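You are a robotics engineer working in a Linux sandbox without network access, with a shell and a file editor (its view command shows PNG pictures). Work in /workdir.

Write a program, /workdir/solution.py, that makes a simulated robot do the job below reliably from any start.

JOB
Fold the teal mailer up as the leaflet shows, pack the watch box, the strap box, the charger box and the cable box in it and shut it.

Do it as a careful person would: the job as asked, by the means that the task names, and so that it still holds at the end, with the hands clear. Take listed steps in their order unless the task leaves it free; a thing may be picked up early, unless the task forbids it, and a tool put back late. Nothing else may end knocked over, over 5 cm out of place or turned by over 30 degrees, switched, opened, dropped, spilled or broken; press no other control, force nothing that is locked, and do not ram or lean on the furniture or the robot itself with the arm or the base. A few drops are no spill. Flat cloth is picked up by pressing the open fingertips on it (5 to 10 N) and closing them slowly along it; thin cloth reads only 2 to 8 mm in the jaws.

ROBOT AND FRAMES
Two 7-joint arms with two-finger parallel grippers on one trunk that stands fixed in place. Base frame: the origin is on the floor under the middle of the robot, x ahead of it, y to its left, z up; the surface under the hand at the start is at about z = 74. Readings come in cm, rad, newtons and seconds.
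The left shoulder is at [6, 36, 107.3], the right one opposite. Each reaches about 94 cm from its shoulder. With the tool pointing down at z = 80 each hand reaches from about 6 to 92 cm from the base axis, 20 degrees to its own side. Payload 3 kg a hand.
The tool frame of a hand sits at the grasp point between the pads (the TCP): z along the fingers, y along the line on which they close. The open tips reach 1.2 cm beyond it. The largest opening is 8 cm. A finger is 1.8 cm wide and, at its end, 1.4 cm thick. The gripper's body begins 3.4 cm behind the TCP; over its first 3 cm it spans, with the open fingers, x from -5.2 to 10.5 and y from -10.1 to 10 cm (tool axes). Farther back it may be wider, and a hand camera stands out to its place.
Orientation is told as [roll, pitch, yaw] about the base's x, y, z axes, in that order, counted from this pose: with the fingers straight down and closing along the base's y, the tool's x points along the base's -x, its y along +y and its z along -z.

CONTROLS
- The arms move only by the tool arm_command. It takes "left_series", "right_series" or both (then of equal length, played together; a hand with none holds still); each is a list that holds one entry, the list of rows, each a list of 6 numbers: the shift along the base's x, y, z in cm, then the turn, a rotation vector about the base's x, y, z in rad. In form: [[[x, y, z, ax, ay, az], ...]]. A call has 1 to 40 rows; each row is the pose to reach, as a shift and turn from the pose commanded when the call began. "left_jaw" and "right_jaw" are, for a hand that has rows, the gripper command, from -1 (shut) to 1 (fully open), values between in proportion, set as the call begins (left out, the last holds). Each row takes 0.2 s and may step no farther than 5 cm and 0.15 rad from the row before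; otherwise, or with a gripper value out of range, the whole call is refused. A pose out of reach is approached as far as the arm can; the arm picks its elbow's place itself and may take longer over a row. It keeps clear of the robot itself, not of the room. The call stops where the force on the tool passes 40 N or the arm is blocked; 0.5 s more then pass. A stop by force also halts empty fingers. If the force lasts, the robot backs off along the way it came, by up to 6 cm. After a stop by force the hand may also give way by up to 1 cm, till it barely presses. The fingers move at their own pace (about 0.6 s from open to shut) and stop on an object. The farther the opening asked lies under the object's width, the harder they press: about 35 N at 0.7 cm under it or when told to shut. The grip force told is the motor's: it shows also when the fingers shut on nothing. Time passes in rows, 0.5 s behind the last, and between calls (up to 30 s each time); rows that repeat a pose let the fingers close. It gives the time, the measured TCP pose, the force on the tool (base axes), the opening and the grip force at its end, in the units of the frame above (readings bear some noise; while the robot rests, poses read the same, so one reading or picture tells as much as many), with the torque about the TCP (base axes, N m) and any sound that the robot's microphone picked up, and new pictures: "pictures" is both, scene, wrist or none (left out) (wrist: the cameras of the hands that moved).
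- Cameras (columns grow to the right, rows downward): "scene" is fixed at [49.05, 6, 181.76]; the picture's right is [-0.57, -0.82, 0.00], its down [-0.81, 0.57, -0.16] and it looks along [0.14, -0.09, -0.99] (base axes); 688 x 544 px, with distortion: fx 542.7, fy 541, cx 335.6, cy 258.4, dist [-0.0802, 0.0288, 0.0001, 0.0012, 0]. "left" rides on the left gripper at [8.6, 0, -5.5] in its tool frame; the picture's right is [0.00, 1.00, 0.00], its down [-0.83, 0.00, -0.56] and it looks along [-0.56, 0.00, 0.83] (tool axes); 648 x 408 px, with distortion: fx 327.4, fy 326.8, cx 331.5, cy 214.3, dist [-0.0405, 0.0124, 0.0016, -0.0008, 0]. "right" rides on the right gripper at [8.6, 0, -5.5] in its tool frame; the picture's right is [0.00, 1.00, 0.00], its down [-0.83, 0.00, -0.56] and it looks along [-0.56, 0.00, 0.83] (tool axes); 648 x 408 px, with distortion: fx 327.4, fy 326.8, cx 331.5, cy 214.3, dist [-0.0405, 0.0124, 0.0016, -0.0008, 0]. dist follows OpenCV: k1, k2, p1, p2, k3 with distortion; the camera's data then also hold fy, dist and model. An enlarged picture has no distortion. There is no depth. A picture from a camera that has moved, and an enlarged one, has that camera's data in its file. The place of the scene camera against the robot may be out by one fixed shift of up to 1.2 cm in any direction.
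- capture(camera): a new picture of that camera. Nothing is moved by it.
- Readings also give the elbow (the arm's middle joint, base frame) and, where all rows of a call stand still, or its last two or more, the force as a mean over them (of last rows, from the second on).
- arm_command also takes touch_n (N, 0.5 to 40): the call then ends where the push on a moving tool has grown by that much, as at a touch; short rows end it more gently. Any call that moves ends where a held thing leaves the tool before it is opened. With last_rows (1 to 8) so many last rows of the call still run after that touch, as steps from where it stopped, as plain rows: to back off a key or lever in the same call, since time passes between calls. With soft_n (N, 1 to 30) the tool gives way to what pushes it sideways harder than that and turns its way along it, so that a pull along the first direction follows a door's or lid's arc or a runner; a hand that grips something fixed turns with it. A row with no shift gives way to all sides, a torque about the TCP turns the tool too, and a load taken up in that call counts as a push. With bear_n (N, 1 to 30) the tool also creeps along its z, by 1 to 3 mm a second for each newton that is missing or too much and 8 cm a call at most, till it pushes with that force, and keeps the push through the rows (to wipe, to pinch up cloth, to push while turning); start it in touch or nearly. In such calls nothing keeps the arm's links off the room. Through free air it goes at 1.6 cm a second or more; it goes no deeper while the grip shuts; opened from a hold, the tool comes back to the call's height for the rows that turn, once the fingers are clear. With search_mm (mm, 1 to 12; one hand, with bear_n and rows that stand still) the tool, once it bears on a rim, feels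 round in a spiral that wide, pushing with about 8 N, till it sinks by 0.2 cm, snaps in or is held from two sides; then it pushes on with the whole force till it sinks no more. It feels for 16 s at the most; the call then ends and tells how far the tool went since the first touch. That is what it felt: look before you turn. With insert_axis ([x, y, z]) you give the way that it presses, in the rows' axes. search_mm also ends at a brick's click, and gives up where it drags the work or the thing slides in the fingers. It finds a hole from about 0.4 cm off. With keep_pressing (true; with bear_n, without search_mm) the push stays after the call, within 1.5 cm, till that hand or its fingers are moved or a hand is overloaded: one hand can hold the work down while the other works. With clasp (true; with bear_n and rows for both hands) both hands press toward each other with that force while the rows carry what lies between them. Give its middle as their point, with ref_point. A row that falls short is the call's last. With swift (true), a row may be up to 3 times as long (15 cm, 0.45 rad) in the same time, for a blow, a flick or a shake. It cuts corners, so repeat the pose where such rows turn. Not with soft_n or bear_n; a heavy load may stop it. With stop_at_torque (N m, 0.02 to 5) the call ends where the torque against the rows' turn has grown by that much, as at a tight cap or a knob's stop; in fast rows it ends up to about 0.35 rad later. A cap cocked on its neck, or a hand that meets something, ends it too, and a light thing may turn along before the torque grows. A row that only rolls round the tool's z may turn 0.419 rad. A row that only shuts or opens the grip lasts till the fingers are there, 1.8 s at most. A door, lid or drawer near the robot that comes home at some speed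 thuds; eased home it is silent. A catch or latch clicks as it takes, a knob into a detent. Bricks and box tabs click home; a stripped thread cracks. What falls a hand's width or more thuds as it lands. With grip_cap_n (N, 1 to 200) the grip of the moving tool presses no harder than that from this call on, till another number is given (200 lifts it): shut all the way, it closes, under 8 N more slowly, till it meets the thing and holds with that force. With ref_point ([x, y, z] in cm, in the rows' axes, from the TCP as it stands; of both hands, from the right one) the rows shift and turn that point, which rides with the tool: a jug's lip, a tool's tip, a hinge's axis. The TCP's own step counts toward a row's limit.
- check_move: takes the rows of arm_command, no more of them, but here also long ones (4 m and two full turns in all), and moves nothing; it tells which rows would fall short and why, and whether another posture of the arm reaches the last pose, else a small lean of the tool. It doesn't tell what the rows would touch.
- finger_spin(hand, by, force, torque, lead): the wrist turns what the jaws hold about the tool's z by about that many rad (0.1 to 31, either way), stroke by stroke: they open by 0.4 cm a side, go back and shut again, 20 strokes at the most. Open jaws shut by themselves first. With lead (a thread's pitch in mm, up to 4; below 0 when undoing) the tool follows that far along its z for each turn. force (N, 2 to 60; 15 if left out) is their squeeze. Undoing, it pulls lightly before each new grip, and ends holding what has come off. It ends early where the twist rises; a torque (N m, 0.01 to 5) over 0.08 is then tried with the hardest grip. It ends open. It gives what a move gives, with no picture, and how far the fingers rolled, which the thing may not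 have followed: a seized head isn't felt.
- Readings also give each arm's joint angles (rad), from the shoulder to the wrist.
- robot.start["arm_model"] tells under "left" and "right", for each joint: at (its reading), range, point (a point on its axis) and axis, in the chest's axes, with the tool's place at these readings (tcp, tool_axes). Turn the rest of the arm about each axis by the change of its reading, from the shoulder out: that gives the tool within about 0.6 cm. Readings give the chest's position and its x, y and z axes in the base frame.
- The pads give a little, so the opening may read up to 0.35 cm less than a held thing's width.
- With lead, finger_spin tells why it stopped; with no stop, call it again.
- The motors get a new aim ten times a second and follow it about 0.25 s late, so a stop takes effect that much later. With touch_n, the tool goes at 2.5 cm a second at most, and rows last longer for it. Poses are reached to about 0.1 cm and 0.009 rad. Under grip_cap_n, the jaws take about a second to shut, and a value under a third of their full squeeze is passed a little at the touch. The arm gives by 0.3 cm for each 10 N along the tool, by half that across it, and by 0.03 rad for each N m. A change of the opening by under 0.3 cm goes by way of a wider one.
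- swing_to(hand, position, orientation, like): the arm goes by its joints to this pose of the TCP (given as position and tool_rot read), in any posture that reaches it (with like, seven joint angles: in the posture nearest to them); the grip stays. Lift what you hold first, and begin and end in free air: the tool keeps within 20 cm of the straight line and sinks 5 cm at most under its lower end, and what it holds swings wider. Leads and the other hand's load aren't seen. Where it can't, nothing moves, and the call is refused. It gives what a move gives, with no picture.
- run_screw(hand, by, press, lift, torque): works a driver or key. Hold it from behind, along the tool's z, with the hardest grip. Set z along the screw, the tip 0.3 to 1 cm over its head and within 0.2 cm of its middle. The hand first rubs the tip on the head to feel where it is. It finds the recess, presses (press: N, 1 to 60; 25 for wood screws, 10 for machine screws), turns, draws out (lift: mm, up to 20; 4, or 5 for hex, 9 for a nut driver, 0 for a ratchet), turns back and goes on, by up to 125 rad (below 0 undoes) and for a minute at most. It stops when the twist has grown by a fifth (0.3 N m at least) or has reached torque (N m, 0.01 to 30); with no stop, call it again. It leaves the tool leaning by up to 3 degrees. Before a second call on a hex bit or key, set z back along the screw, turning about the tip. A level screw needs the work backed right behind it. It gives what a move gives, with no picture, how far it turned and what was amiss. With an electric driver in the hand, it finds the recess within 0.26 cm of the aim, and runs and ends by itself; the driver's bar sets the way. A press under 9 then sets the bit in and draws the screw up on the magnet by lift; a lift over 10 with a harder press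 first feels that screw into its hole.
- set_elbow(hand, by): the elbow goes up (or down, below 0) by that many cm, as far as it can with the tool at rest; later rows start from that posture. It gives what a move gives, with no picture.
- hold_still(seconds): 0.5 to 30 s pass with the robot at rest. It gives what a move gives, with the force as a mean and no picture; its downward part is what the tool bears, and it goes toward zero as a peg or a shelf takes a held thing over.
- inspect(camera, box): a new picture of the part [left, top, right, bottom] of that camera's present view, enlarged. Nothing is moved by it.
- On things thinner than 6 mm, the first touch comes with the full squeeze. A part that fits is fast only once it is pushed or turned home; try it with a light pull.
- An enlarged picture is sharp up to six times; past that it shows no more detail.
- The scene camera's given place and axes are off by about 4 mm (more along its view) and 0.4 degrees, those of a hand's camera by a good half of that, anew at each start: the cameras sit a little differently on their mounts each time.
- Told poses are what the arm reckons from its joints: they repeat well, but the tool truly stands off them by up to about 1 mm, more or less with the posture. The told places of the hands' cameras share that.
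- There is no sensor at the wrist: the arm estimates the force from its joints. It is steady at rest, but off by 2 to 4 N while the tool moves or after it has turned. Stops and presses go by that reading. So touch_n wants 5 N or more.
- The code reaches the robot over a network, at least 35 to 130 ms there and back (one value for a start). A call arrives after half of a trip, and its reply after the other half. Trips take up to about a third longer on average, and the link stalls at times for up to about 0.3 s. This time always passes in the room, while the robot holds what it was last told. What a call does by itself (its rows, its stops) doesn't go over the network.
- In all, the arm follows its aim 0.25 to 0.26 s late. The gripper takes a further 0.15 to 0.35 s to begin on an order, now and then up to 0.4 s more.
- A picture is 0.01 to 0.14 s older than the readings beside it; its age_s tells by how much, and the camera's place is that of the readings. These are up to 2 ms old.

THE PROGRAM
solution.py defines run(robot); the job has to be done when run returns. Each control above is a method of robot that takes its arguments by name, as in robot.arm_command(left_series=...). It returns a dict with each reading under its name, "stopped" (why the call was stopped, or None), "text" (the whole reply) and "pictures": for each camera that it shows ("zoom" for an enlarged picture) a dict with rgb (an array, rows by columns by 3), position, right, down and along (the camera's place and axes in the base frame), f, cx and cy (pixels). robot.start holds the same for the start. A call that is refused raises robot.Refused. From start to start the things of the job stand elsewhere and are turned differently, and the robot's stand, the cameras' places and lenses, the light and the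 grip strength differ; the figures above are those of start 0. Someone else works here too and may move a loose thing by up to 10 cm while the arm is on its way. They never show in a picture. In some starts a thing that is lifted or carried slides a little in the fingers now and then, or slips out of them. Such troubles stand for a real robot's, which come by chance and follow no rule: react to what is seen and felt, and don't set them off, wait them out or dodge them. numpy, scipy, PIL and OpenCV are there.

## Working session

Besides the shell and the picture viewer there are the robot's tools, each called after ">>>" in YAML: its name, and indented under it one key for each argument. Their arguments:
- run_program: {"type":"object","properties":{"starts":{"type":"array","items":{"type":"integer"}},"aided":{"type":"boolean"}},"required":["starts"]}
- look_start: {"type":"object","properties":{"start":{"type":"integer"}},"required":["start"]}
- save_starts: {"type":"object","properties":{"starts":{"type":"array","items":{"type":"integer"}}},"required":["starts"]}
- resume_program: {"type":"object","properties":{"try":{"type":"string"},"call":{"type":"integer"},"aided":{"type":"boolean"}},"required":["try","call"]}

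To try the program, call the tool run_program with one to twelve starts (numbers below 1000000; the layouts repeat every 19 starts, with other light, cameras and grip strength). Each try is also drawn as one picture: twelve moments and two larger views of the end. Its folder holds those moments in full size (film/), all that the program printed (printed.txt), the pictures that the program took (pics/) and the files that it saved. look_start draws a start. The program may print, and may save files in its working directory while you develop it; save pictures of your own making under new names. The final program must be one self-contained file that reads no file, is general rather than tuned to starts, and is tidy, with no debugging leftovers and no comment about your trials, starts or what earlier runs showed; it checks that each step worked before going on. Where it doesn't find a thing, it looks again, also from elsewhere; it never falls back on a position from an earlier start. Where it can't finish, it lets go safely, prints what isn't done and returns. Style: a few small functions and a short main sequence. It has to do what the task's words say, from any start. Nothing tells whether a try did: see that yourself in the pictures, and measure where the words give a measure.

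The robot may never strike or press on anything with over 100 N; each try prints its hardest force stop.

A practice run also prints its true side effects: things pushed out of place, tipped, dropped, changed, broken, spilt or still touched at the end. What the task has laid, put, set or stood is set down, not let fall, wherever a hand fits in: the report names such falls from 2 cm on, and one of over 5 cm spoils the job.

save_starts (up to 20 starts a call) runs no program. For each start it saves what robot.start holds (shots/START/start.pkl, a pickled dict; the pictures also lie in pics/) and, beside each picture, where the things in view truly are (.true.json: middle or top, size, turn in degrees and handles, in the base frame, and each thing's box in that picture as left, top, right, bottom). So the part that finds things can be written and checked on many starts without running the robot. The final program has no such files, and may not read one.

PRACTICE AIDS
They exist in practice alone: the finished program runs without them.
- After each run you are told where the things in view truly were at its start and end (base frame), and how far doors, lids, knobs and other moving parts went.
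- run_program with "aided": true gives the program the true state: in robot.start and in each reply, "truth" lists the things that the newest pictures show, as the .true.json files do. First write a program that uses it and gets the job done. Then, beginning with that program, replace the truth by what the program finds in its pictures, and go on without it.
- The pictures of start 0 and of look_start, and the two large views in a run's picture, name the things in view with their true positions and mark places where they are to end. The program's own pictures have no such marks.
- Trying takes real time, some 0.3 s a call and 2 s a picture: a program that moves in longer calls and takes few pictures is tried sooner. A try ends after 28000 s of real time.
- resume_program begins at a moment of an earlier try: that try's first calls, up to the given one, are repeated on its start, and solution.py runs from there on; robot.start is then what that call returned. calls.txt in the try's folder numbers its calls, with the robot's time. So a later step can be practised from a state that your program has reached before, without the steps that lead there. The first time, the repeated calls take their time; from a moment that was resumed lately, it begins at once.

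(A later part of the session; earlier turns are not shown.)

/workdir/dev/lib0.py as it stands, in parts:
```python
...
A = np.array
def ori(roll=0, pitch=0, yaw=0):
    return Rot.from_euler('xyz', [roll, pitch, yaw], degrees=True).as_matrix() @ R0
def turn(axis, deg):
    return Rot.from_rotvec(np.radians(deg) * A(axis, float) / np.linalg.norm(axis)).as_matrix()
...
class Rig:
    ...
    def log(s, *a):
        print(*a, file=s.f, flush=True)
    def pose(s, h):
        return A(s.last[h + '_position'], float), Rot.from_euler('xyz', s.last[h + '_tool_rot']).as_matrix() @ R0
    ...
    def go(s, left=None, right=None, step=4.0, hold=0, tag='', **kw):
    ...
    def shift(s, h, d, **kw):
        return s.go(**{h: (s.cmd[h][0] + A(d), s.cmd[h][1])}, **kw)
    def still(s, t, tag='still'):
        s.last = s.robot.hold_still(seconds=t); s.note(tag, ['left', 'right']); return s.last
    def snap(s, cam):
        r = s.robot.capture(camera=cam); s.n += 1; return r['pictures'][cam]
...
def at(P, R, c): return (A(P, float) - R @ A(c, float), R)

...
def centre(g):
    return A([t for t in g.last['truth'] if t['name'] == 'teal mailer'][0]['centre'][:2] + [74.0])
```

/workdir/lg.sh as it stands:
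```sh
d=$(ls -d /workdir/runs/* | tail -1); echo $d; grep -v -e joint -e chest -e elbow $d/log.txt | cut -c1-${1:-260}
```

```bash
cd /workdir; sh lg.sh
```

```text
/workdir/runs/017_start0
#1 above t=3.8 L p=[60.51, 4.38, 81.36] F=[-0.8, 5.2, 0.5] w=6.0 r=[-0.1, -14.8, -90.2] R p=[60.46, -20.19, 81.2] F=[-2.3, -0.8, -0.4] w=0.0 r=[0.0, 0.2, -90.0] ||  M=60.5,3.0,-90
#2 near t=5.4 L p=[60.5, 4.44, 76.04] F=[0.5, 2.9, -0.8] w=6.0 r=[-0.1, -14.8, -90.2] R p=[60.49, -20.21, 75.68] F=[-4.2, -1.4, 1.4] w=0.0 r=[0.0, 0.2, -89.9] ||  M=60.5,3.0,-90
#3 hold t=7.3 L p=[60.59, 4.3, 75.68] F=[-2.9, 8.2, 14.1] w=6.0 r=[0.0, -14.7, -90.2] ||  M=60.6,2.9,-90
#4 down t=8.3 R p=[60.47, -20.2, 75.3] F=[-2.9, -2.4, 0.1] w=0.0 r=[0.0, 0.2, -89.9] ||  M=60.6,2.9,-90
#5 preload t=9.9 R p=[60.49, -19.39, 75.27] F=[-2.1, -8.3, 1.0] w=0.0 r=[-0.1, 0.0, -90.1] ||  M=60.6,2.9,-90
#6 roll15 t=11.3 R p=[60.58, -19.45, 75.62] F=[-2.9, -9.6, 0.3] w=0.0 r=[-0.1, 14.9, -90.3] || Rtop=1 Rout=2 M=60.6,3.1,-90
#7 roll30 t=12.7 R p=[60.59, -19.41, 75.82] F=[-3.0, -5.6, -1.4] w=0.0 r=[0.2, 29.8, -89.9] || Rin=5 Rtop=5 M=60.6,3.3,-90
#8 roll45 t=13.9 R p=[60.59, -19.4, 75.85] F=[-1.7, -2.6, -1.3] w=0.0 r=[0.1, 38.1, -90.1] STOP:stopped in row 4 (left hand): the force on the tool passed its limit at 40 N (the readings are from after the  ||  M=60.6,3.6,-90
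HALT
```

```bash
cd /workdir; ls runs/017_start0 runs/017_start0/*/; cat runs/017_start0/calls.txt | cut -c1-400; cat runs/017_start0/printed.txt | tail -20; grep -h -o "STOP:.*||" runs/*/log.txt | cut -c1-150
```

```text
runs/017_start0:
calls.txt
film
film.png
log.txt
pics
printed.txt
solution.py

runs/017_start0/film/:
00_0s.png
01_0s.png
02_5s.png
03_5s.png
04_5s.png
05_5s.png
06_11s.png
07_11s.png
08_11s.png
09_11s.png
10_14s.png
11_14s.png

runs/017_start0/pics/:
000_left.json
000_left.png
000_right.json
000_right.png
000_scene.json
000_scene.png
1 3.8 s arm_command
2 5.4 s arm_command
3 7.3 s arm_command
4 8.3 s arm_command
5 9.9 s arm_command
6 11.3 s arm_command
7 12.7 s arm_command
8 13.9 s arm_command
STOP:stopped in row 9 (right hand): the force on the tool changed by as much as was asked; the commanded pose now l ||
STOP:stopped in row 10 (left hand): the force on the tool changed by as much as was asked; the commanded pose now l ||
STOP:stopped in row 16 (left hand): the force on the tool changed by as much as was asked; the commanded pose now l ||
STOP:stopped in row 7 (left hand): the force on the tool changed by as much as was asked; the commanded pose now li ||
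STOP:stopped in row 2 (right hand): the force on the tool passed its limit at 40 N (the readings are from after the ||
STOP:stopped in row 4 (left hand): the force on the tool passed its limit at 45 N (the readings are from after the  ||
STOP:stopped in row 3 (right hand): the force on the tool passed its limit at 40 N (the readings are from after the ||
STOP:stopped in row 2 (right hand): the force on the tool passed its limit at 40 N (the readings are from after the ||
STOP:stopped in row 2 (right hand): the force on the tool passed its limit at 40 N (the readings are from after the ||
STOP:stopped in row 4 (right hand): the force on the tool passed its limit at 40 N (the readings are from after the ||
STOP:stopped in row 1 (right hand): the force on the tool passed its limit at 40 N (the readings are from after the ||
STOP:stopped in row 1 (right hand): the force on the tool passed its limit at 40 N (the readings are from after the ||
STOP:stopped in row 7 (left hand): the force on the tool passed its limit at 40 N (the readings are from after the  ||
STOP:stopped in row 4 (right hand): the force on the tool passed its limit at 48 N (the readings are from after the ||
STOP:stopped in row 3 (right hand): the force on the tool passed its limit at 50 N (the readings are from after the ||
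STOP:stopped in row 3 (right hand): the force on the tool passed its limit at 42 N (the readings are from after the ||
STOP:stopped in row 4 (right hand): the force on the tool passed its limit at 49 N (the readings are from after the ||
STOP:stopped in row 5 (right hand): the force on the tool passed its limit at 40 N (the readings are from after the ||
STOP:stopped in row 2 (right hand): the force on the tool passed its limit at 51 N (the readings are from after the ||
STOP:stopped in row 6 (left hand): the force on the tool passed its limit at 40 N (the readings are from after the  ||
STOP:stopped in row 17 (left hand): the force on the tool passed its limit at 40 N (the readings are from after the ||
STOP:stopped in row 3 (left hand): the force on the tool passed its limit at 40 N (the readings are from after the  ||
STOP:stopped in row 4 (left hand): the force on the tool passed its limit at 40 N (the readings are from after the  ||
```

View /workdir/runs/017_start0/film.png

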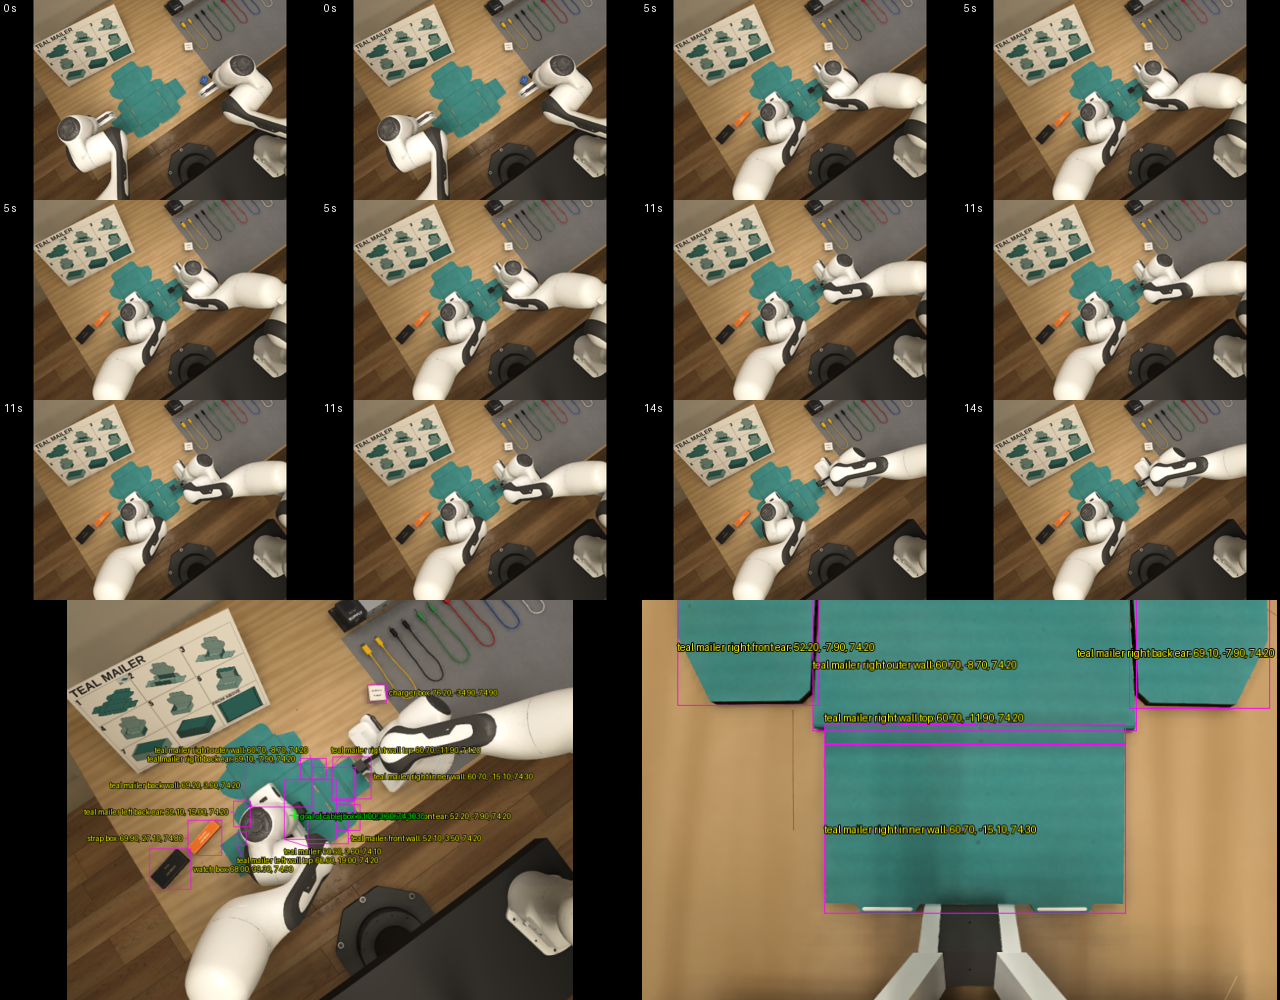

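```bash
cd /workdir; cat > dev/e2.py <<'EOF'

def main(g):
    g.strict = False
    X, Y, Z = np.eye(3)
    sgn = 1
    for name, R, jaw in (('flat', ori(yaw=-83), -1), ('edge', turn(X, -15) @ ori(yaw=-90), -1), ('corner', turn(Y, 8) @ turn(X, -15) @ ori(yaw=-83), -1)):
        corners = A([[a, b, 1.22] for a in (-.9, .9) for b in (-1.4, 1.4)])
        low = corners[np.argmin((corners @ R.T)[:, 2])]
        for N in (3, 6, 10, 15):
            for v in (.1, .5):
                C = centre(g)
                p = C - A([0, 0, (R @ low)[2]])
                g.go(left=(p + [0, 0, 1.2], R), left_jaw=jaw, tag='-')
                g.go(left=(p + [0, 0, .4], R), tag='-')
                g.go(left=g.cmd['left'], hold=5, bear_n=N, tag='-')
                p0 = g.pose('left')[0]; C0 = centre(g)
                r = g.shift('left', [0, 1.5 * sgn, 0], step=v, bear_n=N, insert_axis=[0, 0, -1], tag='-')
                g.log(name, N, v, 'hand', np.round(g.pose('left')[0] - p0, 2), 'card', np.round(centre(g) - C0, 1)[:2], r['left_force'], (r['stopped'] or '')[:80])
                sgn = -sgn
                g.shift('left', [0, 0, 1], tag='-')
EOF
cat dev/lib0.py dev/e2.py > solution.py
```

```text
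(no output)
```

>>> run_program:
  starts: [0]
  aided: true

```text
start 0: the program ran to its end; ended at 177 s after 120 calls; force stops 4, the hardest at 40 N; side effects: post box is still touched; picture: runs/018_start0/film.png
truly, at the start (base frame, cm): teal mailer middle [60.5, 3.0, 74.1], turned -90.0 degrees; watch box middle [68.0, 39.3, 74.9], turned 104.0 degrees; teal mailer inside top [60.9, 3.0, 74.3], turned -90.0 degrees; strap box middle [69.9, 27.1, 74.8], turned 104.0 degrees; charger box middle [76.2, -34.9, 74.9], turned -120.0 degrees; cable box middle [55.4, -30.4, 74.8], turned 123.0 degrees; teal mailer left inner wall middle [60.5, 21.7, 74.1], turned to 0.0 degrees (shut 90.0, open 0.0); teal mailer left wall top middle [60.5, 18.5, 74.1], turned to 0.0 degrees (shut 90.0, open 0.0); teal mailer left outer wall middle [60.5, 15.3, 74.1], turned to -0.0 degrees (shut 90.0, open 0.0); teal mailer left back ear middle [68.9, 14.5, 74.1], turned to 0.0 degrees (shut 90.0, open 0.0); teal mailer right inner wall middle [60.5, -15.7, 74.1], turned to 0.0 degrees (shut 90.0, open 0.0); teal mailer left front ear middle [52.1, 14.5, 74.1], turned to -0.0 degrees (shut 90.0, open 0.0); teal mailer right wall top middle [60.5, -12.5, 74.1], turned to 0.0 degrees (shut 90.0, open 0.0); teal mailer right front ear middle [52.1, -8.5, 74.1], turned to -0.0 degrees (shut 90.0, open 0.0); teal mailer left lid wing middle [77.5, 13.3, 74.1], turned to 0.0 degrees (shut 90.0, open 0.0); teal mailer right outer wall middle [60.5, -9.3, 74.1], turned to -0.0 degrees (shut 90.0, open 0.0)
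truly, at the end (base frame, cm): teal mailer middle [62.1, 2.3, 74.1], turned -89.0 degrees; watch box middle [68.0, 39.3, 74.9], turned 104.0 degrees; teal mailer inside top [62.5, 2.3, 74.3], turned -89.0 degrees; strap box middle [69.9, 27.1, 74.8], turned 104.0 degrees; charger box middle [76.2, -34.9, 74.9], turned -120.0 degrees; cable box middle [55.4, -30.4, 74.8], turned 123.0 degrees; teal mailer front wall middle [53.6, 2.2, 74.2], turned to 0.1 degrees (shut 90.0, open 0.0); teal mailer back wall middle [70.7, 2.5, 74.1], turned to 0.0 degrees (shut 90.0, open 0.0); teal mailer left outer wall middle [61.9, 14.6, 74.2], turned to 0.0 degrees (shut 90.0, open 0.0); teal mailer right outer wall middle [62.4, -9.9, 74.2], turned to 0.0 degrees (shut 90.0, open 0.0); teal mailer left front ear middle [53.5, 13.6, 74.2], turned to 0.0 degrees (shut 90.0, open 0.0); teal mailer left back ear middle [70.3, 14.0, 74.2], turned to 0.0 degrees (shut 90.0, open 0.0); teal mailer right front ear middle [54.0, -9.3, 74.2], turned to 0.0 degrees (shut 90.0, open 0.0); teal mailer right back ear middle [70.8, -9.0, 74.2], turned to 0.2 degrees (shut 90.0, open 0.0); teal mailer left wall top middle [61.8, 17.8, 74.2], turned to 0.0 degrees (shut 90.0, open 0.0); teal mailer right wall top middle [62.4, -13.2, 74.2], turned to 0.0 degrees (shut 90.0, open 0.0)
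truly, parts that move: teal mailer left inner wall turns from 90 (shut) to 0 (open) degrees: 0 at the start, 0 to 0 on the way, 0 at the end; teal mailer left wall top turns from 90 (shut) to 0 (open) degrees: 0 at the start, 0 to 0 on the way, 0 at the end; teal mailer left outer wall turns from 90 (shut) to 0 (open) degrees: -0 at the start, -0 to 0.1 on the way, 0 at the end; teal mailer left back ear turns from 90 (shut) to 0 (open) degrees: 0 at the start, 0 to 0 on the way, 0 at the end; teal mailer right inner wall turns from 90 (shut) to 0 (open) degrees: 0 at the start, 0 to 0 on the way, 0 at the end; teal mailer left front ear turns from 90 (shut) to 0 (open) degrees: -0 at the start, -0 to -0 on the way, 0 at the end; teal mailer right wall top turns from 90 (shut) to 0 (open) degrees: 0 at the start, 0 to 0 on the way, 0 at the end; teal mailer right front ear turns from 90 (shut) to 0 (open) degrees: -0 at the start, -0 to -0 on the way, 0 at the end
```

```bash
cd /workdir; sh lg.sh | grep -v '^#'; sh lg.sh | grep -c STOP
```

```text
/workdir/runs/018_start0
flat 3 0.1 hand [-0.06  1.54  0.02] card [0.1 0.9] [-0.6, 1.8, 1.7] 
flat 3 0.5 hand [ 0.08 -1.51  0.02] card [ 0.1 -1.1] [-1.8, 4.0, 4.8] 
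flat 6 0.1 hand [-0.06  1.39  0.02] card [0.  0.9] [-1.4, 0.0, 5.9] 
flat 6 0.5 hand [-0.04 -1.46 -0.01] card [ 0.1 -0.5] [-0.4, 5.4, 4.9] 
flat 10 0.1 hand [ 0.04  1.17 -0.01] card [0.1 0.8] [-0.2, -2.1, 10.6] 
flat 10 0.5 hand [-0.02 -1.38 -0.01] card [ 0.1 -1.1] [-1.2, 5.2, 1.7] stopped in row 4 (left hand): the force on the tool passed its limit at 40 N (th
flat 15 0.1 hand [0.   1.1  0.02] card [0.  0.9] [-0.9, -2.6, 13.1] 
flat 15 0.5 hand [ 0.22 -0.53  0.02] card [ 0.2 -0.4] [-1.5, 2.9, -0.4] stopped in row 4 (left hand): the force on the tool passed its limit at 40 N (th
edge 3 0.1 hand [ 0.01  1.42 -0.01] card [0.  0.6] [-2.4, 1.7, 5.1] 
edge 3 0.5 hand [ 0.05 -1.45  0.02] card [ 0.1 -0.7] [-0.1, 5.5, 6.1] 
edge 6 0.1 hand [-0.09  1.43  0.01] card [0.1 0.9] [-0.6, 0.5, 5.7] 
edge 6 0.5 hand [ 0.01 -1.59  0.05] card [ 0.1 -1. ] [1.3, 4.5, 5.9] 
edge 10 0.1 hand [0.01 1.23 0.01] card [0.1 0.8] [-0.3, 0.2, 10.7] 
edge 10 0.5 hand [ 0.08 -1.35  0.02] card [ 0.1 -1. ] [-5.1, 11.9, 19.5] 
edge 15 0.1 hand [ 0.01  1.06 -0.01] card [0.  0.8] [-2.2, -5.1, 15.0] 
edge 15 0.5 hand [ 0.1  -0.5   0.03] card [ 0.2 -0.3] [-3.9, 2.9, 5.6] stopped in row 3 (left hand): the force on the tool passed its limit at 40 N (th
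corner 3 0.1 hand [-0.02  1.4  -0.06] card [-0.1  0.5] [-0.7, 0.2, 1.9] 
corner 3 0.5 hand [-0.01 -1.51 -0.03] card [ 0. -1.] [0.3, 4.8, 2.1] 
corner 6 0.1 hand [ 0.    1.25 -0.04] card [0. 1.] [0.9, -1.4, 5.1] 
corner 6 0.5 hand [ 0.  -1.5  0. ] card [ 0.  -1.4] [0.2, 5.5, 8.2] 
corner 10 0.1 hand [ 0.03  1.15 -0.01] card [0.1 1. ] [-0.1, -3.4, 11.2] 
corner 10 0.5 hand [ 0.14 -1.36  0.  ] card [ 0.1 -1.4] [-1.1, 7.6, 10.2] 
corner 15 0.1 hand [0.04 1.03 0.01] card [0.  0.9] [-0.2, -5.2, 13.2] 
corner 15 0.5 hand [ 0.25 -1.28  0.02] card [ 0.3 -1.3] [-0.6, 11.6, 14.8] 
4
```

```bash
cd /workdir
cat > dev/e2.py <<'EOF'

def main(g):
    C = centre(g); X, Y, Z = np.eye(3)
    RL = turn(Y, 8) @ turn(X, -15) @ ori(yaw=-90); RR = ori(yaw=-90)
    corners = A([[a, b, 1.22] for a in (-.9, .9) for b in (-1.4, 1.4)])
    low = corners[np.argmin((corners @ RL.T)[:, 2])]
    toe = (0.9, 0, 1.22)
    g.go(left=at(C + [0, 2, 6], RL, low), right=at(C + [0, -22.3, 6], RR, toe), left_jaw=-1, right_jaw=-1, tag='above')
    g.go(left=at(C + [0, 2, .6], RL, low), right=at(C + [0, -22.3, .5], RR, toe), tag='near')
    g.go(left=g.cmd['left'], hold=6, bear_n=15, keep_pressing=True, tag='hold')
    g.go(right=at(C + [0, -22.3, .03], RR, toe), step=.3, tag='down')
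    g.go(right=at(C + [0, -21.38 + .15, .03], RR, toe), step=.3, tag='preload')
    for a, h, y in ((15, .55, .3), (30, 1.1, .5), (45, 1.7, .9), (45, 2.6, 1.9)):
        g.go(right=at(C + [0, -21.38 + y, h], turn(X, a) @ RR, toe), step=2, tag=f'roll{a}')
    g.snap('scene')
    C = centre(g)
    def arc(psi, r=9.5):
        return at(C + [0, -9.3 - r * np.cos(np.radians(psi)), .14 + r * np.sin(np.radians(psi))], turn(X, 45) @ RR, toe)
    now = 20
    for top, back in ((30, 15), (45, 15), (60, 15), (90, 20), (120, 40), (140, 60)):
        g.go(right=[arc(p) for p in np.linspace(now, top, 8)], step=2, hold=3, tag=f'arc{top}')
        g.go(right=[arc(p) for p in np.linspace(top, back, 8)], step=2, hold=3, tag=f'back{back}')
        now = back
    g.still(10); g.still(20)
    g.snap('scene')
EOF
cat dev/lib0.py dev/e2.py > solution.py
```

```text
(no output)
```

>>> run_program:
  starts: [0]
  aided: true

```text
start 0: the program ran to its end; ended at 15 s after 9 calls; force stops 1, the hardest at 40 N; side effects: post box is still touched; picture: runs/019_start0/film.png
truly, at the start (base frame, cm): teal mailer middle [60.5, 3.0, 74.1], turned -90.0 degrees; watch box middle [68.0, 39.3, 74.9], turned 104.0 degrees; teal mailer inside top [60.9, 3.0, 74.3], turned -90.0 degrees; strap box middle [69.9, 27.1, 74.8], turned 104.0 degrees; charger box middle [76.2, -34.9, 74.9], turned -120.0 degrees; cable box middle [55.4, -30.4, 74.8], turned 123.0 degrees; teal mailer left inner wall middle [60.5, 21.7, 74.1], turned to 0.0 degrees (shut 90.0, open 0.0); teal mailer left wall top middle [60.5, 18.5, 74.1], turned to 0.0 degrees (shut 90.0, open 0.0); teal mailer left outer wall middle [60.5, 15.3, 74.1], turned to -0.0 degrees (shut 90.0, open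 0.0); teal mailer left back ear middle [68.9, 14.5, 74.1], turned to 0.0 degrees (shut 90.0, open 0.0); teal mailer right inner wall middle [60.5, -15.7, 74.1], turned to 0.0 degrees (shut 90.0, open 0.0); teal mailer left front ear middle [52.1, 14.5, 74.1], turned to -0.0 degrees (shut 90.0, open 0.0); teal mailer right wall top middle [60.5, -12.5, 74.1], turned to 0.0 degrees (shut 90.0, open 0.0); teal mailer right front ear middle [52.1, -8.5, 74.1], turned to -0.0 degrees (shut 90.0, open 0.0); teal mailer left lid wing middle [77.5, 13.3, 74.1], turned to 0.0 degrees (shut 90.0, open 0.0); teal mailer right outer wall middle [60.5, -9.3, 74.1], turned to -0.0 degrees (shut 90.0, open 0.0)
truly, at the end (base frame, cm): teal mailer middle [61.1, 3.7, 74.1], turned -90.0 degrees; watch box middle [68.0, 39.3, 74.9], turned 104.0 degrees; teal mailer inside top [61.5, 3.7, 74.3], turned -90.0 degrees; strap box middle [69.9, 27.1, 74.8], turned 104.0 degrees; charger box middle [76.2, -34.9, 74.9], turned -120.0 degrees; teal mailer right inner wall middle [61.2, -14.9, 74.2], turned to -0.1 degrees (shut 90.0, open 0.0); teal mailer front wall middle [52.6, 3.7, 74.2], turned to 0.2 degrees (shut 90.0, open 0.0); teal mailer right wall top middle [61.1, -11.8, 74.2], turned to -0.3 degrees (shut 90.0, open 0.0); teal mailer back wall middle [69.7, 3.7, 74.1], turned to 0.0 degrees (shut 90.0, open 0.0); teal mailer right outer wall middle [61.1, -8.5, 74.2], turned to 0.3 degrees (shut 90.0, open 0.0); teal mailer left outer wall middle [61.1, 16.0, 74.2], turned to 0.1 degrees (shut 90.0, open 0.0); teal mailer left front ear middle [52.7, 15.2, 74.2], turned to 0.1 degrees (shut 90.0, open 0.0); teal mailer right front ear middle [52.7, -7.8, 74.2], turned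 to 0.0 degrees (shut 90.0, open 0.0); teal mailer right back ear middle [69.6, -7.7, 74.1], turned to 0.0 degrees (shut 90.0, open 0.0); teal mailer left back ear middle [69.5, 15.2, 74.2], turned to 0.1 degrees (shut 90.0, open 0.0); teal mailer left wall top middle [61.1, 19.2, 74.2], turned to -0.0 degrees (shut 90.0, open 0.0)
truly, parts that move: teal mailer left inner wall turns from 90 (shut) to 0 (open) degrees: 0 at the start, 0 to 0 on the way, 0 at the end; teal mailer left wall top turns from 90 (shut) to 0 (open) degrees: 0 at the start, 0 to 0 on the way, -0 at the end; teal mailer left outer wall turns from 90 (shut) to 0 (open) degrees: -0 at the start, -0 to 0.1 on the way, 0.1 at the end; teal mailer left back ear turns from 90 (shut) to 0 (open) degrees: 0 at the start, 0 to 0.1 on the way, 0.1 at the end; teal mailer right inner wall turns from 90 (shut) to 0 (open) degrees: 0 at the start, -0.1 to 9.2 on the way, -0.1 at the end; teal mailer left front ear turns from 90 (shut) to 0 (open) degrees: -0 at the start, -0 to 0.1 on the way, 0.1 at the end; teal mailer right wall top turns from 90 (shut) to 0 (open) degrees: 0 at the start, -0.3 to 8.9 on the way, -0.3 at the end; teal mailer right front ear turns from 90 (shut) to 0 (open) degrees: -0 at the start, -0 to -0 on the way, 0 at the end
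```

```bash
cd /workdir; sh lg.sh
```

```text
/workdir/runs/019_start0
#1 above t=3.8 L p=[59.3, 4.4, 81.57] F=[-1.0, 5.0, 0.8] w=0.0 r=[-8.6, -14.7, -87.9] R p=[60.54, -20.22, 81.21] F=[-2.6, -0.6, -0.6] w=0.0 r=[-0.1, 0.1, -90.2] ||  M=60.5,3.0,-90
#2 near t=5.4 L p=[59.33, 4.41, 76.18] F=[0.8, 2.7, -0.4] w=0.0 r=[-8.6, -14.7, -87.9] R p=[60.49, -20.22, 75.76] F=[-3.9, -1.3, 1.4] w=0.0 r=[-0.1, 0.1, -90.1] ||  M=60.5,3.0,-90
#3 hold t=7.3 L p=[59.34, 4.29, 75.7] F=[-0.4, 8.2, 13.6] w=0.0 r=[-7.9, -14.6, -87.8] ||  M=60.5,2.9,-90
#4 down t=8.3 R p=[60.44, -20.23, 75.29] F=[-2.6, -2.2, 0.1] w=0.0 r=[-0.1, 0.1, -90.1] ||  M=60.5,2.9,-90
#5 preload t=9.7 R p=[60.41, -19.38, 75.26] F=[-3.3, -6.2, 1.3] w=0.0 r=[-0.2, -0.1, -90.2] ||  M=60.5,2.9,-90
#6 roll15 t=11.1 R p=[60.54, -19.51, 75.62] F=[-2.6, -9.8, 0.2] w=0.0 r=[0.1, 14.7, -90.1] || Rout=2 M=60.6,3.1,-90
#7 roll30 t=12.6 R p=[60.61, -19.58, 75.92] F=[-4.4, -8.0, -2.0] w=0.0 r=[0.4, 29.9, -89.8] || Rin=6 Rtop=6 M=60.6,3.1,-90
#8 roll45 t=13.9 R p=[60.71, -19.37, 76.22] F=[-0.5, -10.8, 0.5] w=0.0 r=[0.6, 45.0, -89.7] || Rin=9 Rtop=9 M=60.6,3.3,-90
#9 roll45 t=14.9 R p=[60.76, -18.93, 76.78] F=[-1.4, 0.6, -2.5] w=0.0 r=[0.7, 45.2, -89.6] STOP:stopped in row 2 (left hand): the force on the tool passed its limit at 40 N (the readings are from after the  ||  M=61.1,3.7,-90
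HALT
```

```bash
cd /workdir
cat > dev/e2.py <<'EOF'

def main(g):
    C = centre(g); X, Y, Z = np.eye(3)
    RL = turn(Y, 8) @ turn(X, -15) @ ori(yaw=-90); RR = ori(yaw=-90)
    corners = A([[a, b, 1.22] for a in (-.9, .9) for b in (-1.4, 1.4)])
    low = corners[np.argmin((corners @ RL.T)[:, 2])]
    toe = (0.9, 0, 1.22); tip = (.9, 0, 1.05)
    g.go(left=at(C + [0, 2, 6], RL, low), right=at(C + [0, -22.3, 6], RR, toe), left_jaw=-1, right_jaw=-1, tag='above')
    g.go(left=at(C + [0, 2, .6], RL, low), right=at(C + [0, -22.3, .5], RR, toe), tag='near')
    g.go(left=g.cmd['left'], hold=6, bear_n=15, keep_pressing=True, tag='hold')
    g.go(right=at(C + [0, -22.3, .03], RR, toe), step=.3, tag='down')
    g.go(right=at(C + [0, -21.38 + .1, .03], RR, toe), step=.3, tag='preload')
    def lift(psi):
        a = np.interp(psi, [0, 9, 18, 90], [0, 45, 55, 55])
        return at(C + [0, -21.38 + .15 + 11 * (1 - np.cos(np.radians(psi))), .2 + 11 * np.sin(np.radians(psi))], turn(X, a) @ RR, tip)
    now = 0
    for top in (3, 9, 18, 30, 45):
        g.go(right=[lift(p) for p in np.linspace(now, top, 6)], step=2, hold=3, tag=f'lift{top}'); now = top
    g.snap('scene')
    C = centre(g)
    def arc(psi, r=9.5):
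        return at(C + [0, -9.3 - r * np.cos(np.radians(psi)), .14 + r * np.sin(np.radians(psi))], turn(X, 50) @ RR, toe)
    now = 45
    for top, back in ((50, 20), (70, 20), (90, 30), (120, 50), (140, 60)):
        g.go(right=[arc(p) for p in np.linspace(now, top, 8)], step=2, hold=3, tag=f'arc{top}')
        g.go(right=[arc(p) for p in np.linspace(top, back, 8)], step=2, hold=3, tag=f'back{back}')
        now = back
    g.still(10); g.still(20)
    g.snap('scene')
EOF
cat dev/lib0.py dev/e2.py > solution.py
```

```text
(no output)
```

>>> run_program:
  starts: [0]
  aided: true

```text
start 0: the program ran to its end; ended at 77 s after 24 calls; force stops 0; side effects: post box is still touched; picture: runs/020_start0/film.png
truly, at the start (base frame, cm): teal mailer middle [60.5, 3.0, 74.1], turned -90.0 degrees; watch box middle [68.0, 39.3, 74.9], turned 104.0 degrees; teal mailer inside top [60.9, 3.0, 74.3], turned -90.0 degrees; strap box middle [69.9, 27.1, 74.8], turned 104.0 degrees; charger box middle [76.2, -34.9, 74.9], turned -120.0 degrees; cable box middle [55.4, -30.4, 74.8], turned 123.0 degrees; teal mailer left inner wall middle [60.5, 21.7, 74.1], turned to 0.0 degrees (shut 90.0, open 0.0); teal mailer left wall top middle [60.5, 18.5, 74.1], turned to 0.0 degrees (shut 90.0, open 0.0); teal mailer left outer wall middle [60.5, 15.3, 74.1], turned to -0.0 degrees (shut 90.0, open 0.0); teal mailer left back ear middle [68.9, 14.5, 74.1], turned to 0.0 degrees (shut 90.0, open 0.0); teal mailer right inner wall middle [60.5, -15.7, 74.1], turned to 0.0 degrees (shut 90.0, open 0.0); teal mailer left front ear middle [52.1, 14.5, 74.1], turned to -0.0 degrees (shut 90.0, open 0.0); teal mailer right wall top middle [60.5, -12.5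, 74.1], turned to 0.0 degrees (shut 90.0, open 0.0); teal mailer right front ear middle [52.1, -8.5, 74.1], turned to -0.0 degrees (shut 90.0, open 0.0); teal mailer left lid wing middle [77.5, 13.3, 74.1], turned to 0.0 degrees (shut 90.0, open 0.0); teal mailer right outer wall middle [60.5, -9.3, 74.1], turned to -0.0 degrees (shut 90.0, open 0.0)
truly, at the end (base frame, cm): teal mailer middle [60.6, 3.0, 74.1], turned -90.0 degrees; watch box middle [68.0, 39.3, 74.9], turned 104.0 degrees; teal mailer inside top [61.0, 3.0, 74.3], turned -90.0 degrees; strap box middle [69.9, 27.1, 74.8], turned 104.0 degrees; charger box middle [76.2, -34.9, 74.9], turned -120.0 degrees; teal mailer front wall middle [52.1, 3.0, 74.2], turned to 0.1 degrees (shut 90.0, open 0.0); teal mailer right wall top middle [60.6, -12.5, 74.2], turned to -0.5 degrees (shut 90.0, open 0.0); teal mailer right outer wall middle [60.6, -9.3, 74.2], turned to 0.5 degrees (shut 90.0, open 0.0); teal mailer right inner wall middle [60.6, -15.7, 74.2], turned to -0.5 degrees (shut 90.0, open 0.0); teal mailer back wall middle [69.2, 3.0, 74.1], turned to 0.0 degrees (shut 90.0, open 0.0); teal mailer left outer wall middle [60.6, 15.3, 74.2], turned to 0.0 degrees (shut 90.0, open 0.0); teal mailer right front ear middle [52.2, -8.5, 74.2], turned to 0.0 degrees (shut 90.0, open 0.0); teal mailer right back ear middle [69.0, -8.5, 74.2], turned to 0.0 degrees (shut 90.0, open 0.0); teal mailer left front ear middle [52.2, 14.5, 74.2], turned to 0.0 degrees (shut 90.0, open 0.0); teal mailer left back ear middle [69.0, 14.5, 74.2], turned to 0.0 degrees (shut 90.0, open 0.0); teal mailer left wall top middle [60.6, 18.5, 74.2], turned to -0.0 degrees (shut 90.0, open 0.0)
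truly, parts that move: teal mailer left inner wall turns from 90 (shut) to 0 (open) degrees: 0 at the start, 0 to 0 on the way, 0 at the end; teal mailer left wall top turns from 90 (shut) to 0 (open) degrees: 0 at the start, 0 to 0 on the way, -0 at the end; teal mailer left outer wall turns from 90 (shut) to 0 (open) degrees: -0 at the start, -0 to 0.1 on the way, 0 at the end; teal mailer left back ear turns from 90 (shut) to 0 (open) degrees: 0 at the start, 0 to 0 on the way, 0 at the end; teal mailer right inner wall turns from 90 (shut) to 0 (open) degrees: 0 at the start, -0.6 to 9.8 on the way, -0.5 at the end; teal mailer left front ear turns from 90 (shut) to 0 (open) degrees: -0 at the start, -0 to -0 on the way, 0 at the end; teal mailer right wall top turns from 90 (shut) to 0 (open) degrees: 0 at the start, -0.6 to 10.2 on the way, -0.5 at the end; teal mailer right front ear turns from 90 (shut) to 0 (open) degrees: -0 at the start, -0 to -0 on the way, 0 at the end
```

```bash
cd /workdir; sh lg.sh
```

```text
/workdir/runs/020_start0
#1 above t=3.8 L p=[59.3, 4.4, 81.57] F=[-1.0, 5.0, 0.8] w=0.0 r=[-8.6, -14.7, -87.9] R p=[60.54, -20.22, 81.21] F=[-2.6, -0.6, -0.6] w=0.0 r=[-0.1, 0.1, -90.2] ||  M=60.5,3.0,-90
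#2 near t=5.4 L p=[59.33, 4.41, 76.18] F=[0.8, 2.7, -0.4] w=0.0 r=[-8.6, -14.7, -87.9] R p=[60.49, -20.22, 75.76] F=[-3.9, -1.3, 1.4] w=0.0 r=[-0.1, 0.1, -90.1] ||  M=60.5,3.0,-90
#3 hold t=7.3 L p=[59.34, 4.29, 75.7] F=[-0.4, 8.2, 13.6] w=0.0 r=[-7.9, -14.6, -87.8] ||  M=60.5,2.9,-90
#4 down t=8.3 R p=[60.44, -20.23, 75.29] F=[-2.6, -2.2, 0.1] w=0.0 r=[-0.1, 0.1, -90.1] ||  M=60.5,2.9,-90
#5 preload t=9.7 R p=[60.46, -19.39, 75.27] F=[-1.4, -5.2, 0.7] w=0.0 r=[-0.1, 0.0, -90.2] ||  M=60.5,2.9,-90
#6 lift3 t=11.7 R p=[60.54, -19.52, 75.67] F=[-3.0, -8.0, 0.6] w=0.0 r=[0.1, 14.9, -90.1] || Rin=1 Rtop=1 Rout=2 M=60.6,3.1,-90
#7 lift9 t=14.1 R p=[60.54, -19.56, 76.3] F=[-1.1, -4.9, -1.1] w=0.0 r=[0.5, 45.1, -89.5] || Rin=8 Rtop=8 Rout=1 M=60.6,3.1,-90
#8 lift18 t=15.8 R p=[60.57, -19.11, 77.65] F=[-1.1, -2.9, -3.0] w=0.0 r=[0.1, 55.2, -89.9] || Rin=10 Rtop=10 Rout=7 M=60.6,3.1,-90
#9 lift30 t=17.6 R p=[60.48, -18.11, 79.63] F=[-0.7, -0.1, -2.2] w=0.0 r=[-0.1, 55.0, -90.1] ||  M=60.6,3.1,-90
#10 lift45 t=19.4 R p=[60.47, -16.41, 81.88] F=[-1.0, -0.9, -1.2] w=0.0 r=[-0.1, 55.0, -90.1] ||  M=60.6,3.1,-90
#12 arc50 t=21.5 R p=[60.55, -13.83, 81.55] F=[-1.2, 0.0, -2.3] w=0.0 r=[0.3, 50.2, -89.9] ||  M=60.6,3.1,-90
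#13 back20 t=23.6 R p=[60.58, -16.6, 77.52] F=[-1.6, 0.7, -1.1] w=0.0 r=[0.3, 50.2, -89.9] ||  M=60.6,3.0,-90
#14 arc70 t=26.0 R p=[60.53, -10.95, 83.19] F=[-2.7, -0.6, -2.1] w=0.0 r=[0.3, 50.2, -89.9] ||  M=60.6,3.0,-90
#15 back20 t=28.4 R p=[60.57, -16.63, 77.51] F=[-1.5, -0.6, -0.8] w=0.0 r=[0.3, 50.2, -89.9] ||  M=60.6,3.0,-90
#16 arc90 t=31.2 R p=[60.53, -7.72, 83.77] F=[-0.9, -1.2, -1.7] w=0.0 r=[0.3, 50.2, -89.9] ||  M=60.6,3.0,-90
#17 back30 t=33.7 R p=[60.59, -15.97, 78.98] F=[-3.0, -1.1, -2.7] w=0.0 r=[0.3, 50.2, -89.9] ||  M=60.6,3.0,-90
#18 arc120 t=36.7 R p=[60.59, -2.99, 82.5] F=[-1.6, -0.5, -1.7] w=0.0 r=[0.3, 50.2, -89.8] ||  M=60.6,3.0,-90
#19 back50 t=39.5 R p=[60.53, -13.84, 81.56] F=[-1.4, 1.6, 0.3] w=0.0 r=[0.3, 50.2, -89.9] ||  M=60.6,3.0,-90
#20 arc140 t=42.5 R p=[60.57, -0.45, 80.37] F=[-1.5, -1.0, -2.0] w=0.0 r=[0.3, 50.2, -89.9] ||  M=60.6,3.0,-90
#21 back60 t=45.5 R p=[60.56, -12.48, 82.47] F=[-2.7, -0.8, -0.4] w=0.0 r=[0.3, 50.2, -89.9] ||  M=60.6,3.0,-90
#22 still t=56.0 L p=[59.42, 4.21, 75.69] F=[0.2, 5.1, 15.0] w=0.0 r=[-7.8, -14.7, -87.9] R p=[60.56, -12.48, 82.47] F=[-2.2, -0.9, 0.0] w=0.0 r=[0.3, 50.2, -89.9] ||  M=60.6,3.0,-90
#23 still t=76.6 L p=[59.42, 4.2, 75.69] F=[0.2, 4.8, 15.1] w=0.0 r=[-7.8, -14.7, -87.9] R p=[60.56, -12.48, 82.47] F=[-2.4, -1.1, -0.7] w=0.0 r=[0.3, 50.2, -89.9] ||  M=60.6,3.0,-90
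```

```bash
cd /workdir; python3 - <<'EOF'
s=open('dev/e2.py').read()
s=s.replace("a = np.interp(psi, [0, 9, 18, 90], [0, 45, 55, 55])","a = np.interp(psi, [0, 12, 25, 90], [0, 45, 55, 55])")
s=s.replace(".15 + 11 * (1 - np.cos(np.radians(psi))), .2 + 11 * np.sin",".2 + 8 * (1 - np.cos(np.radians(psi))), .2 + 8 * np.sin")
s=s.replace("for top in (3, 9, 18, 30, 45):","for top in (12, 22, 32, 42, 52):")
s=s.replace("    now = 45\n","    g.go(right=arc(42), step=1, hold=3, tag='under')\n    now = 42\n")
open('dev/e2.py','w').write(s)
EOF
cat dev/lib0.py dev/e2.py > solution.py
cat > lg.sh <<'EOF'
d=$(ls -d /workdir/runs/* | tail -1); echo $d; grep -v -e joint -e chest -e elbow $d/log.txt | sed -e 's/ r=\[[^]]*\]//g' -e 's/, /,/g' | cut -c1-${1:-260}
EOF
```

```text
(no output)
```

>>> run_program:
  starts: [0]
  aided: true

```text
start 0: the program ran to its end; ended at 78 s after 25 calls; force stops 0; side effects: post box is still touched; picture: runs/021_start0/film.png
truly, at the start (base frame, cm): teal mailer middle [60.5, 3.0, 74.1], turned -90.0 degrees; watch box middle [68.0, 39.3, 74.9], turned 104.0 degrees; teal mailer inside top [60.9, 3.0, 74.3], turned -90.0 degrees; strap box middle [69.9, 27.1, 74.8], turned 104.0 degrees; charger box middle [76.2, -34.9, 74.9], turned -120.0 degrees; cable box middle [55.4, -30.4, 74.8], turned 123.0 degrees; teal mailer left inner wall middle [60.5, 21.7, 74.1], turned to 0.0 degrees (shut 90.0, open 0.0); teal mailer left wall top middle [60.5, 18.5, 74.1], turned to 0.0 degrees (shut 90.0, open 0.0); teal mailer left outer wall middle [60.5, 15.3, 74.1], turned to -0.0 degrees (shut 90.0, open 0.0); teal mailer left back ear middle [68.9, 14.5, 74.1], turned to 0.0 degrees (shut 90.0, open 0.0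); teal mailer right inner wall middle [60.5, -15.7, 74.1], turned to 0.0 degrees (shut 90.0, open 0.0); teal mailer left front ear middle [52.1, 14.5, 74.1], turned to -0.0 degrees (shut 90.0, open 0.0); teal mailer right wall top middle [60.5, -12.5, 74.1], turned to 0.0 degrees (shut 90.0, open 0.0); teal mailer right front ear middle [52.1, -8.5, 74.1], turned to -0.0 degrees (shut 90.0, open 0.0); teal mailer left lid wing middle [77.5, 13.3, 74.1], turned to 0.0 degrees (shut 90.0, open 0.0); teal mailer right outer wall middle [60.5, -9.3, 74.1], turned to -0.0 degrees (shut 90.0, open 0.0)
truly, at the end (base frame, cm): teal mailer middle [60.7, 3.8, 74.1], turned -90.0 degrees; watch box middle [68.0, 39.3, 74.9], turned 104.0 degrees; teal mailer inside top [61.1, 3.8, 74.3], turned -90.0 degrees; strap box middle [69.9, 27.1, 74.8], turned 104.0 degrees; charger box middle [76.2, -34.9, 74.9], turned -120.0 degrees; teal mailer right inner wall middle [60.7, -14.6, 75.7], turned to -1.5 degrees (shut 90.0, open 0.0); teal mailer front wall middle [52.1, 3.7, 74.2], turned to 0.2 degrees (shut 90.0, open 0.0); teal mailer right wall top middle [60.7, -11.7, 74.3], turned to 27.2 degrees (shut 90.0, open 0.0); teal mailer right outer wall middle [60.7, -8.5, 74.1], turned to 0.0 degrees (shut 90.0, open 0.0); teal mailer back wall middle [69.2, 3.8, 74.1], turned to 0.0 degrees (shut 90.0, open 0.0); teal mailer left outer wall middle [60.6, 16.0, 74.2], turned to 0.1 degrees (shut 90.0, open 0.0); teal mailer right front ear middle [52.3, -7.8, 74.2], turned to 0.0 degrees (shut 90.0, open 0.0); teal mailer right back ear middle [69.1, -7.7, 74.2], turned to 0.0 degrees (shut 90.0, open 0.0); teal mailer left front ear middle [52.2, 15.2, 74.2], turned to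 0.0 degrees (shut 90.0, open 0.0); teal mailer left back ear middle [69.0, 15.3, 74.2], turned to 0.3 degrees (shut 90.0, open 0.0); teal mailer left wall top middle [60.6, 19.2, 74.2], turned to -0.0 degrees (shut 90.0, open 0.0)
truly, parts that move: teal mailer left inner wall turns from 90 (shut) to 0 (open) degrees: 0 at the start, 0 to 0 on the way, 0 at the end; teal mailer left wall top turns from 90 (shut) to 0 (open) degrees: 0 at the start, 0 to 0 on the way, -0 at the end; teal mailer left outer wall turns from 90 (shut) to 0 (open) degrees: -0 at the start, -0 to 0.2 on the way, 0.1 at the end; teal mailer left back ear turns from 90 (shut) to 0 (open) degrees: 0 at the start, 0 to 0.3 on the way, 0.3 at the end; teal mailer right inner wall turns from 90 (shut) to 0 (open) degrees: 0 at the start, -1.9 to 14.8 on the way, -1.5 at the end; teal mailer left front ear turns from 90 (shut) to 0 (open) degrees: -0 at the start, -0 to -0 on the way, 0 at the end; teal mailer right wall top turns from 90 (shut) to 0 (open) degrees: 0 at the start, 0 to 69.9 on the way, 27.2 at the end; teal mailer right front ear turns from 90 (shut) to 0 (open) degrees: -0 at the start, -0 to -0 on the way, 0 at the end
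```

```bash
cd /workdir; sh lg.sh | tail -n +6
```

```text
#5 preload t=9.7 R p=[60.46,-19.36,75.24] F=[-2.7,-4.1,0.7] w=0.0 ||  M=60.5,3.0,-90
#6 lift12 t=12.5 R p=[60.53,-19.47,76.15] F=[-2.2,-7.5,-1.1] w=0.0 || Rin=7 Rtop=7 Rout=1 M=60.6,3.3,-90
#7 lift22 t=14.3 R p=[60.56,-19.07,77.35] F=[-1.3,-5.2,-1.0] w=0.0 || Rin=11 Rtop=11 Rout=4 M=60.6,3.3,-90
#8 lift32 t=16.0 R p=[60.55,-18.42,78.54] F=[-0.8,-3.9,-2.2] w=0.0 || Rin=14 Rtop=16 Rout=7 M=60.6,3.3,-90
#9 lift42 t=17.6 R p=[60.56,-17.52,79.65] F=[-0.2,-3.6,-1.3] w=0.0 || Rin=15 Rtop=28 Rout=7 M=60.6,3.3,-90
#10 lift52 t=19.2 R p=[60.54,-16.5,80.49] F=[-0.1,-3.0,0.1] w=0.0 || Rin=14 Rtop=39 Rout=8 M=60.6,3.3,-90
#12 under t=21.1 R p=[60.55,-14.57,80.67] F=[-1.7,-1.4,-1.0] w=0.0 || Rin=13 Rtop=66 Rout=1 M=60.6,3.3,-90
#13 arc50 t=22.6 R p=[60.54,-13.59,81.52] F=[-1.6,-2.3,-3.2] w=0.0 || Rin=11 Rtop=70 Rout=8 M=60.6,3.3,-90
#14 back20 t=24.8 R p=[60.96,-17.69,78.05] F=[-3.8,-19.3,16.3] w=0.0 || Rin=2 Rtop=35 M=60.7,3.9,-89
#15 arc70 t=27.2 R p=[60.58,-10.73,83.18] F=[-0.9,-1.6,-0.5] w=0.0 || Rtop=36 M=60.6,3.8,-90
#16 back20 t=29.6 R p=[60.54,-16.41,77.51] F=[-1.9,-0.6,-1.8] w=0.0 || Rin=-2 Rtop=22 M=60.6,3.8,-90
#17 arc90 t=32.4 R p=[60.57,-7.49,83.76] F=[-1.8,-0.3,-2.4] w=0.0 || Rtop=27 Rin=-2 M=60.6,3.8,-90
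#18 back30 t=35.0 R p=[60.6,-15.72,78.97] F=[-2.7,-0.2,-2.7] w=0.0 || Rin=-2 Rtop=27 M=60.6,3.8,-90
#19 arc120 t=38.0 R p=[60.57,-2.75,82.48] F=[-1.3,-0.3,-0.4] w=0.0 || Rtop=27 Rin=-2 M=60.6,3.8,-90
#20 back50 t=40.7 R p=[60.57,-13.59,81.54] F=[-0.7,0.1,-0.3] w=0.0 || Rin=-2 Rtop=27 M=60.7,3.8,-90
#21 arc140 t=43.7 R p=[60.57,-0.23,80.35] F=[-1.3,-1.1,-2.5] w=0.0 || Rtop=27 Rin=-2 M=60.7,3.8,-90
#22 back60 t=46.7 R p=[60.55,-12.23,82.47] F=[-1.6,-0.8,-0.7] w=0.0 || Rin=-2 Rtop=27 M=60.7,3.8,-90
#23 still t=57.2 L p=[59.41,4.24,75.69] F=[0.3,8.4,13.7] w=0.0 R p=[60.55,-12.23,82.47] F=[-1.5,-0.8,-0.3] w=0.0 || Rin=-2 Rtop=27 M=60.7,3.8,-90
#24 still t=77.8 L p=[59.39,4.22,75.68] F=[1.2,4.2,13.3] w=0.0 R p=[60.55,-12.23,82.47] F=[-1.5,-1.2,-0.5] w=0.0 || Rin=-2 Rtop=27 M=60.7,3.8,-90
```

```bash
cd /workdir; cat > dev/e2.py <<'EOF'

def main(g):
    C = centre(g); X, Y, Z = np.eye(3)
    RR = ori(yaw=-90); toe = (0.9, 0, 1.22)
    def arc(psi, r=4.5):
        return at(C + [0, -15.1 - r * np.cos(np.radians(psi)), .14 + r * np.sin(np.radians(psi))], turn(X, 50) @ RR, toe)
    g.shift('right', [0, -3, -1], step=1, hold=3, tag='away')
    g.shift('right', [0, -3, -1], step=1, hold=3, tag='away')
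    g.still(10)
    now = 30
    g.go(right=arc(now, 7), tag='in'); g.go(right=arc(now), tag='in', step=1)
    for top, back in ((90, 35), (110, 45), (130, 60), (150, 70), (150, 70)):
        g.go(right=[arc(p) for p in np.linspace(now, top, 8)], step=2, hold=3, tag=f'arc{top}')
        if top == now == 150 or g.n > 17: g.still(15)
        g.go(right=[arc(p) for p in np.linspace(top, back, 8)], step=2, hold=3, tag=f'back{back}')
        g.still(3)
        now = back
    g.still(10); g.still(30)
    g.snap('scene')
EOF
cat dev/lib0.py dev/e2.py > solution.py
```

```text
(no output)
```

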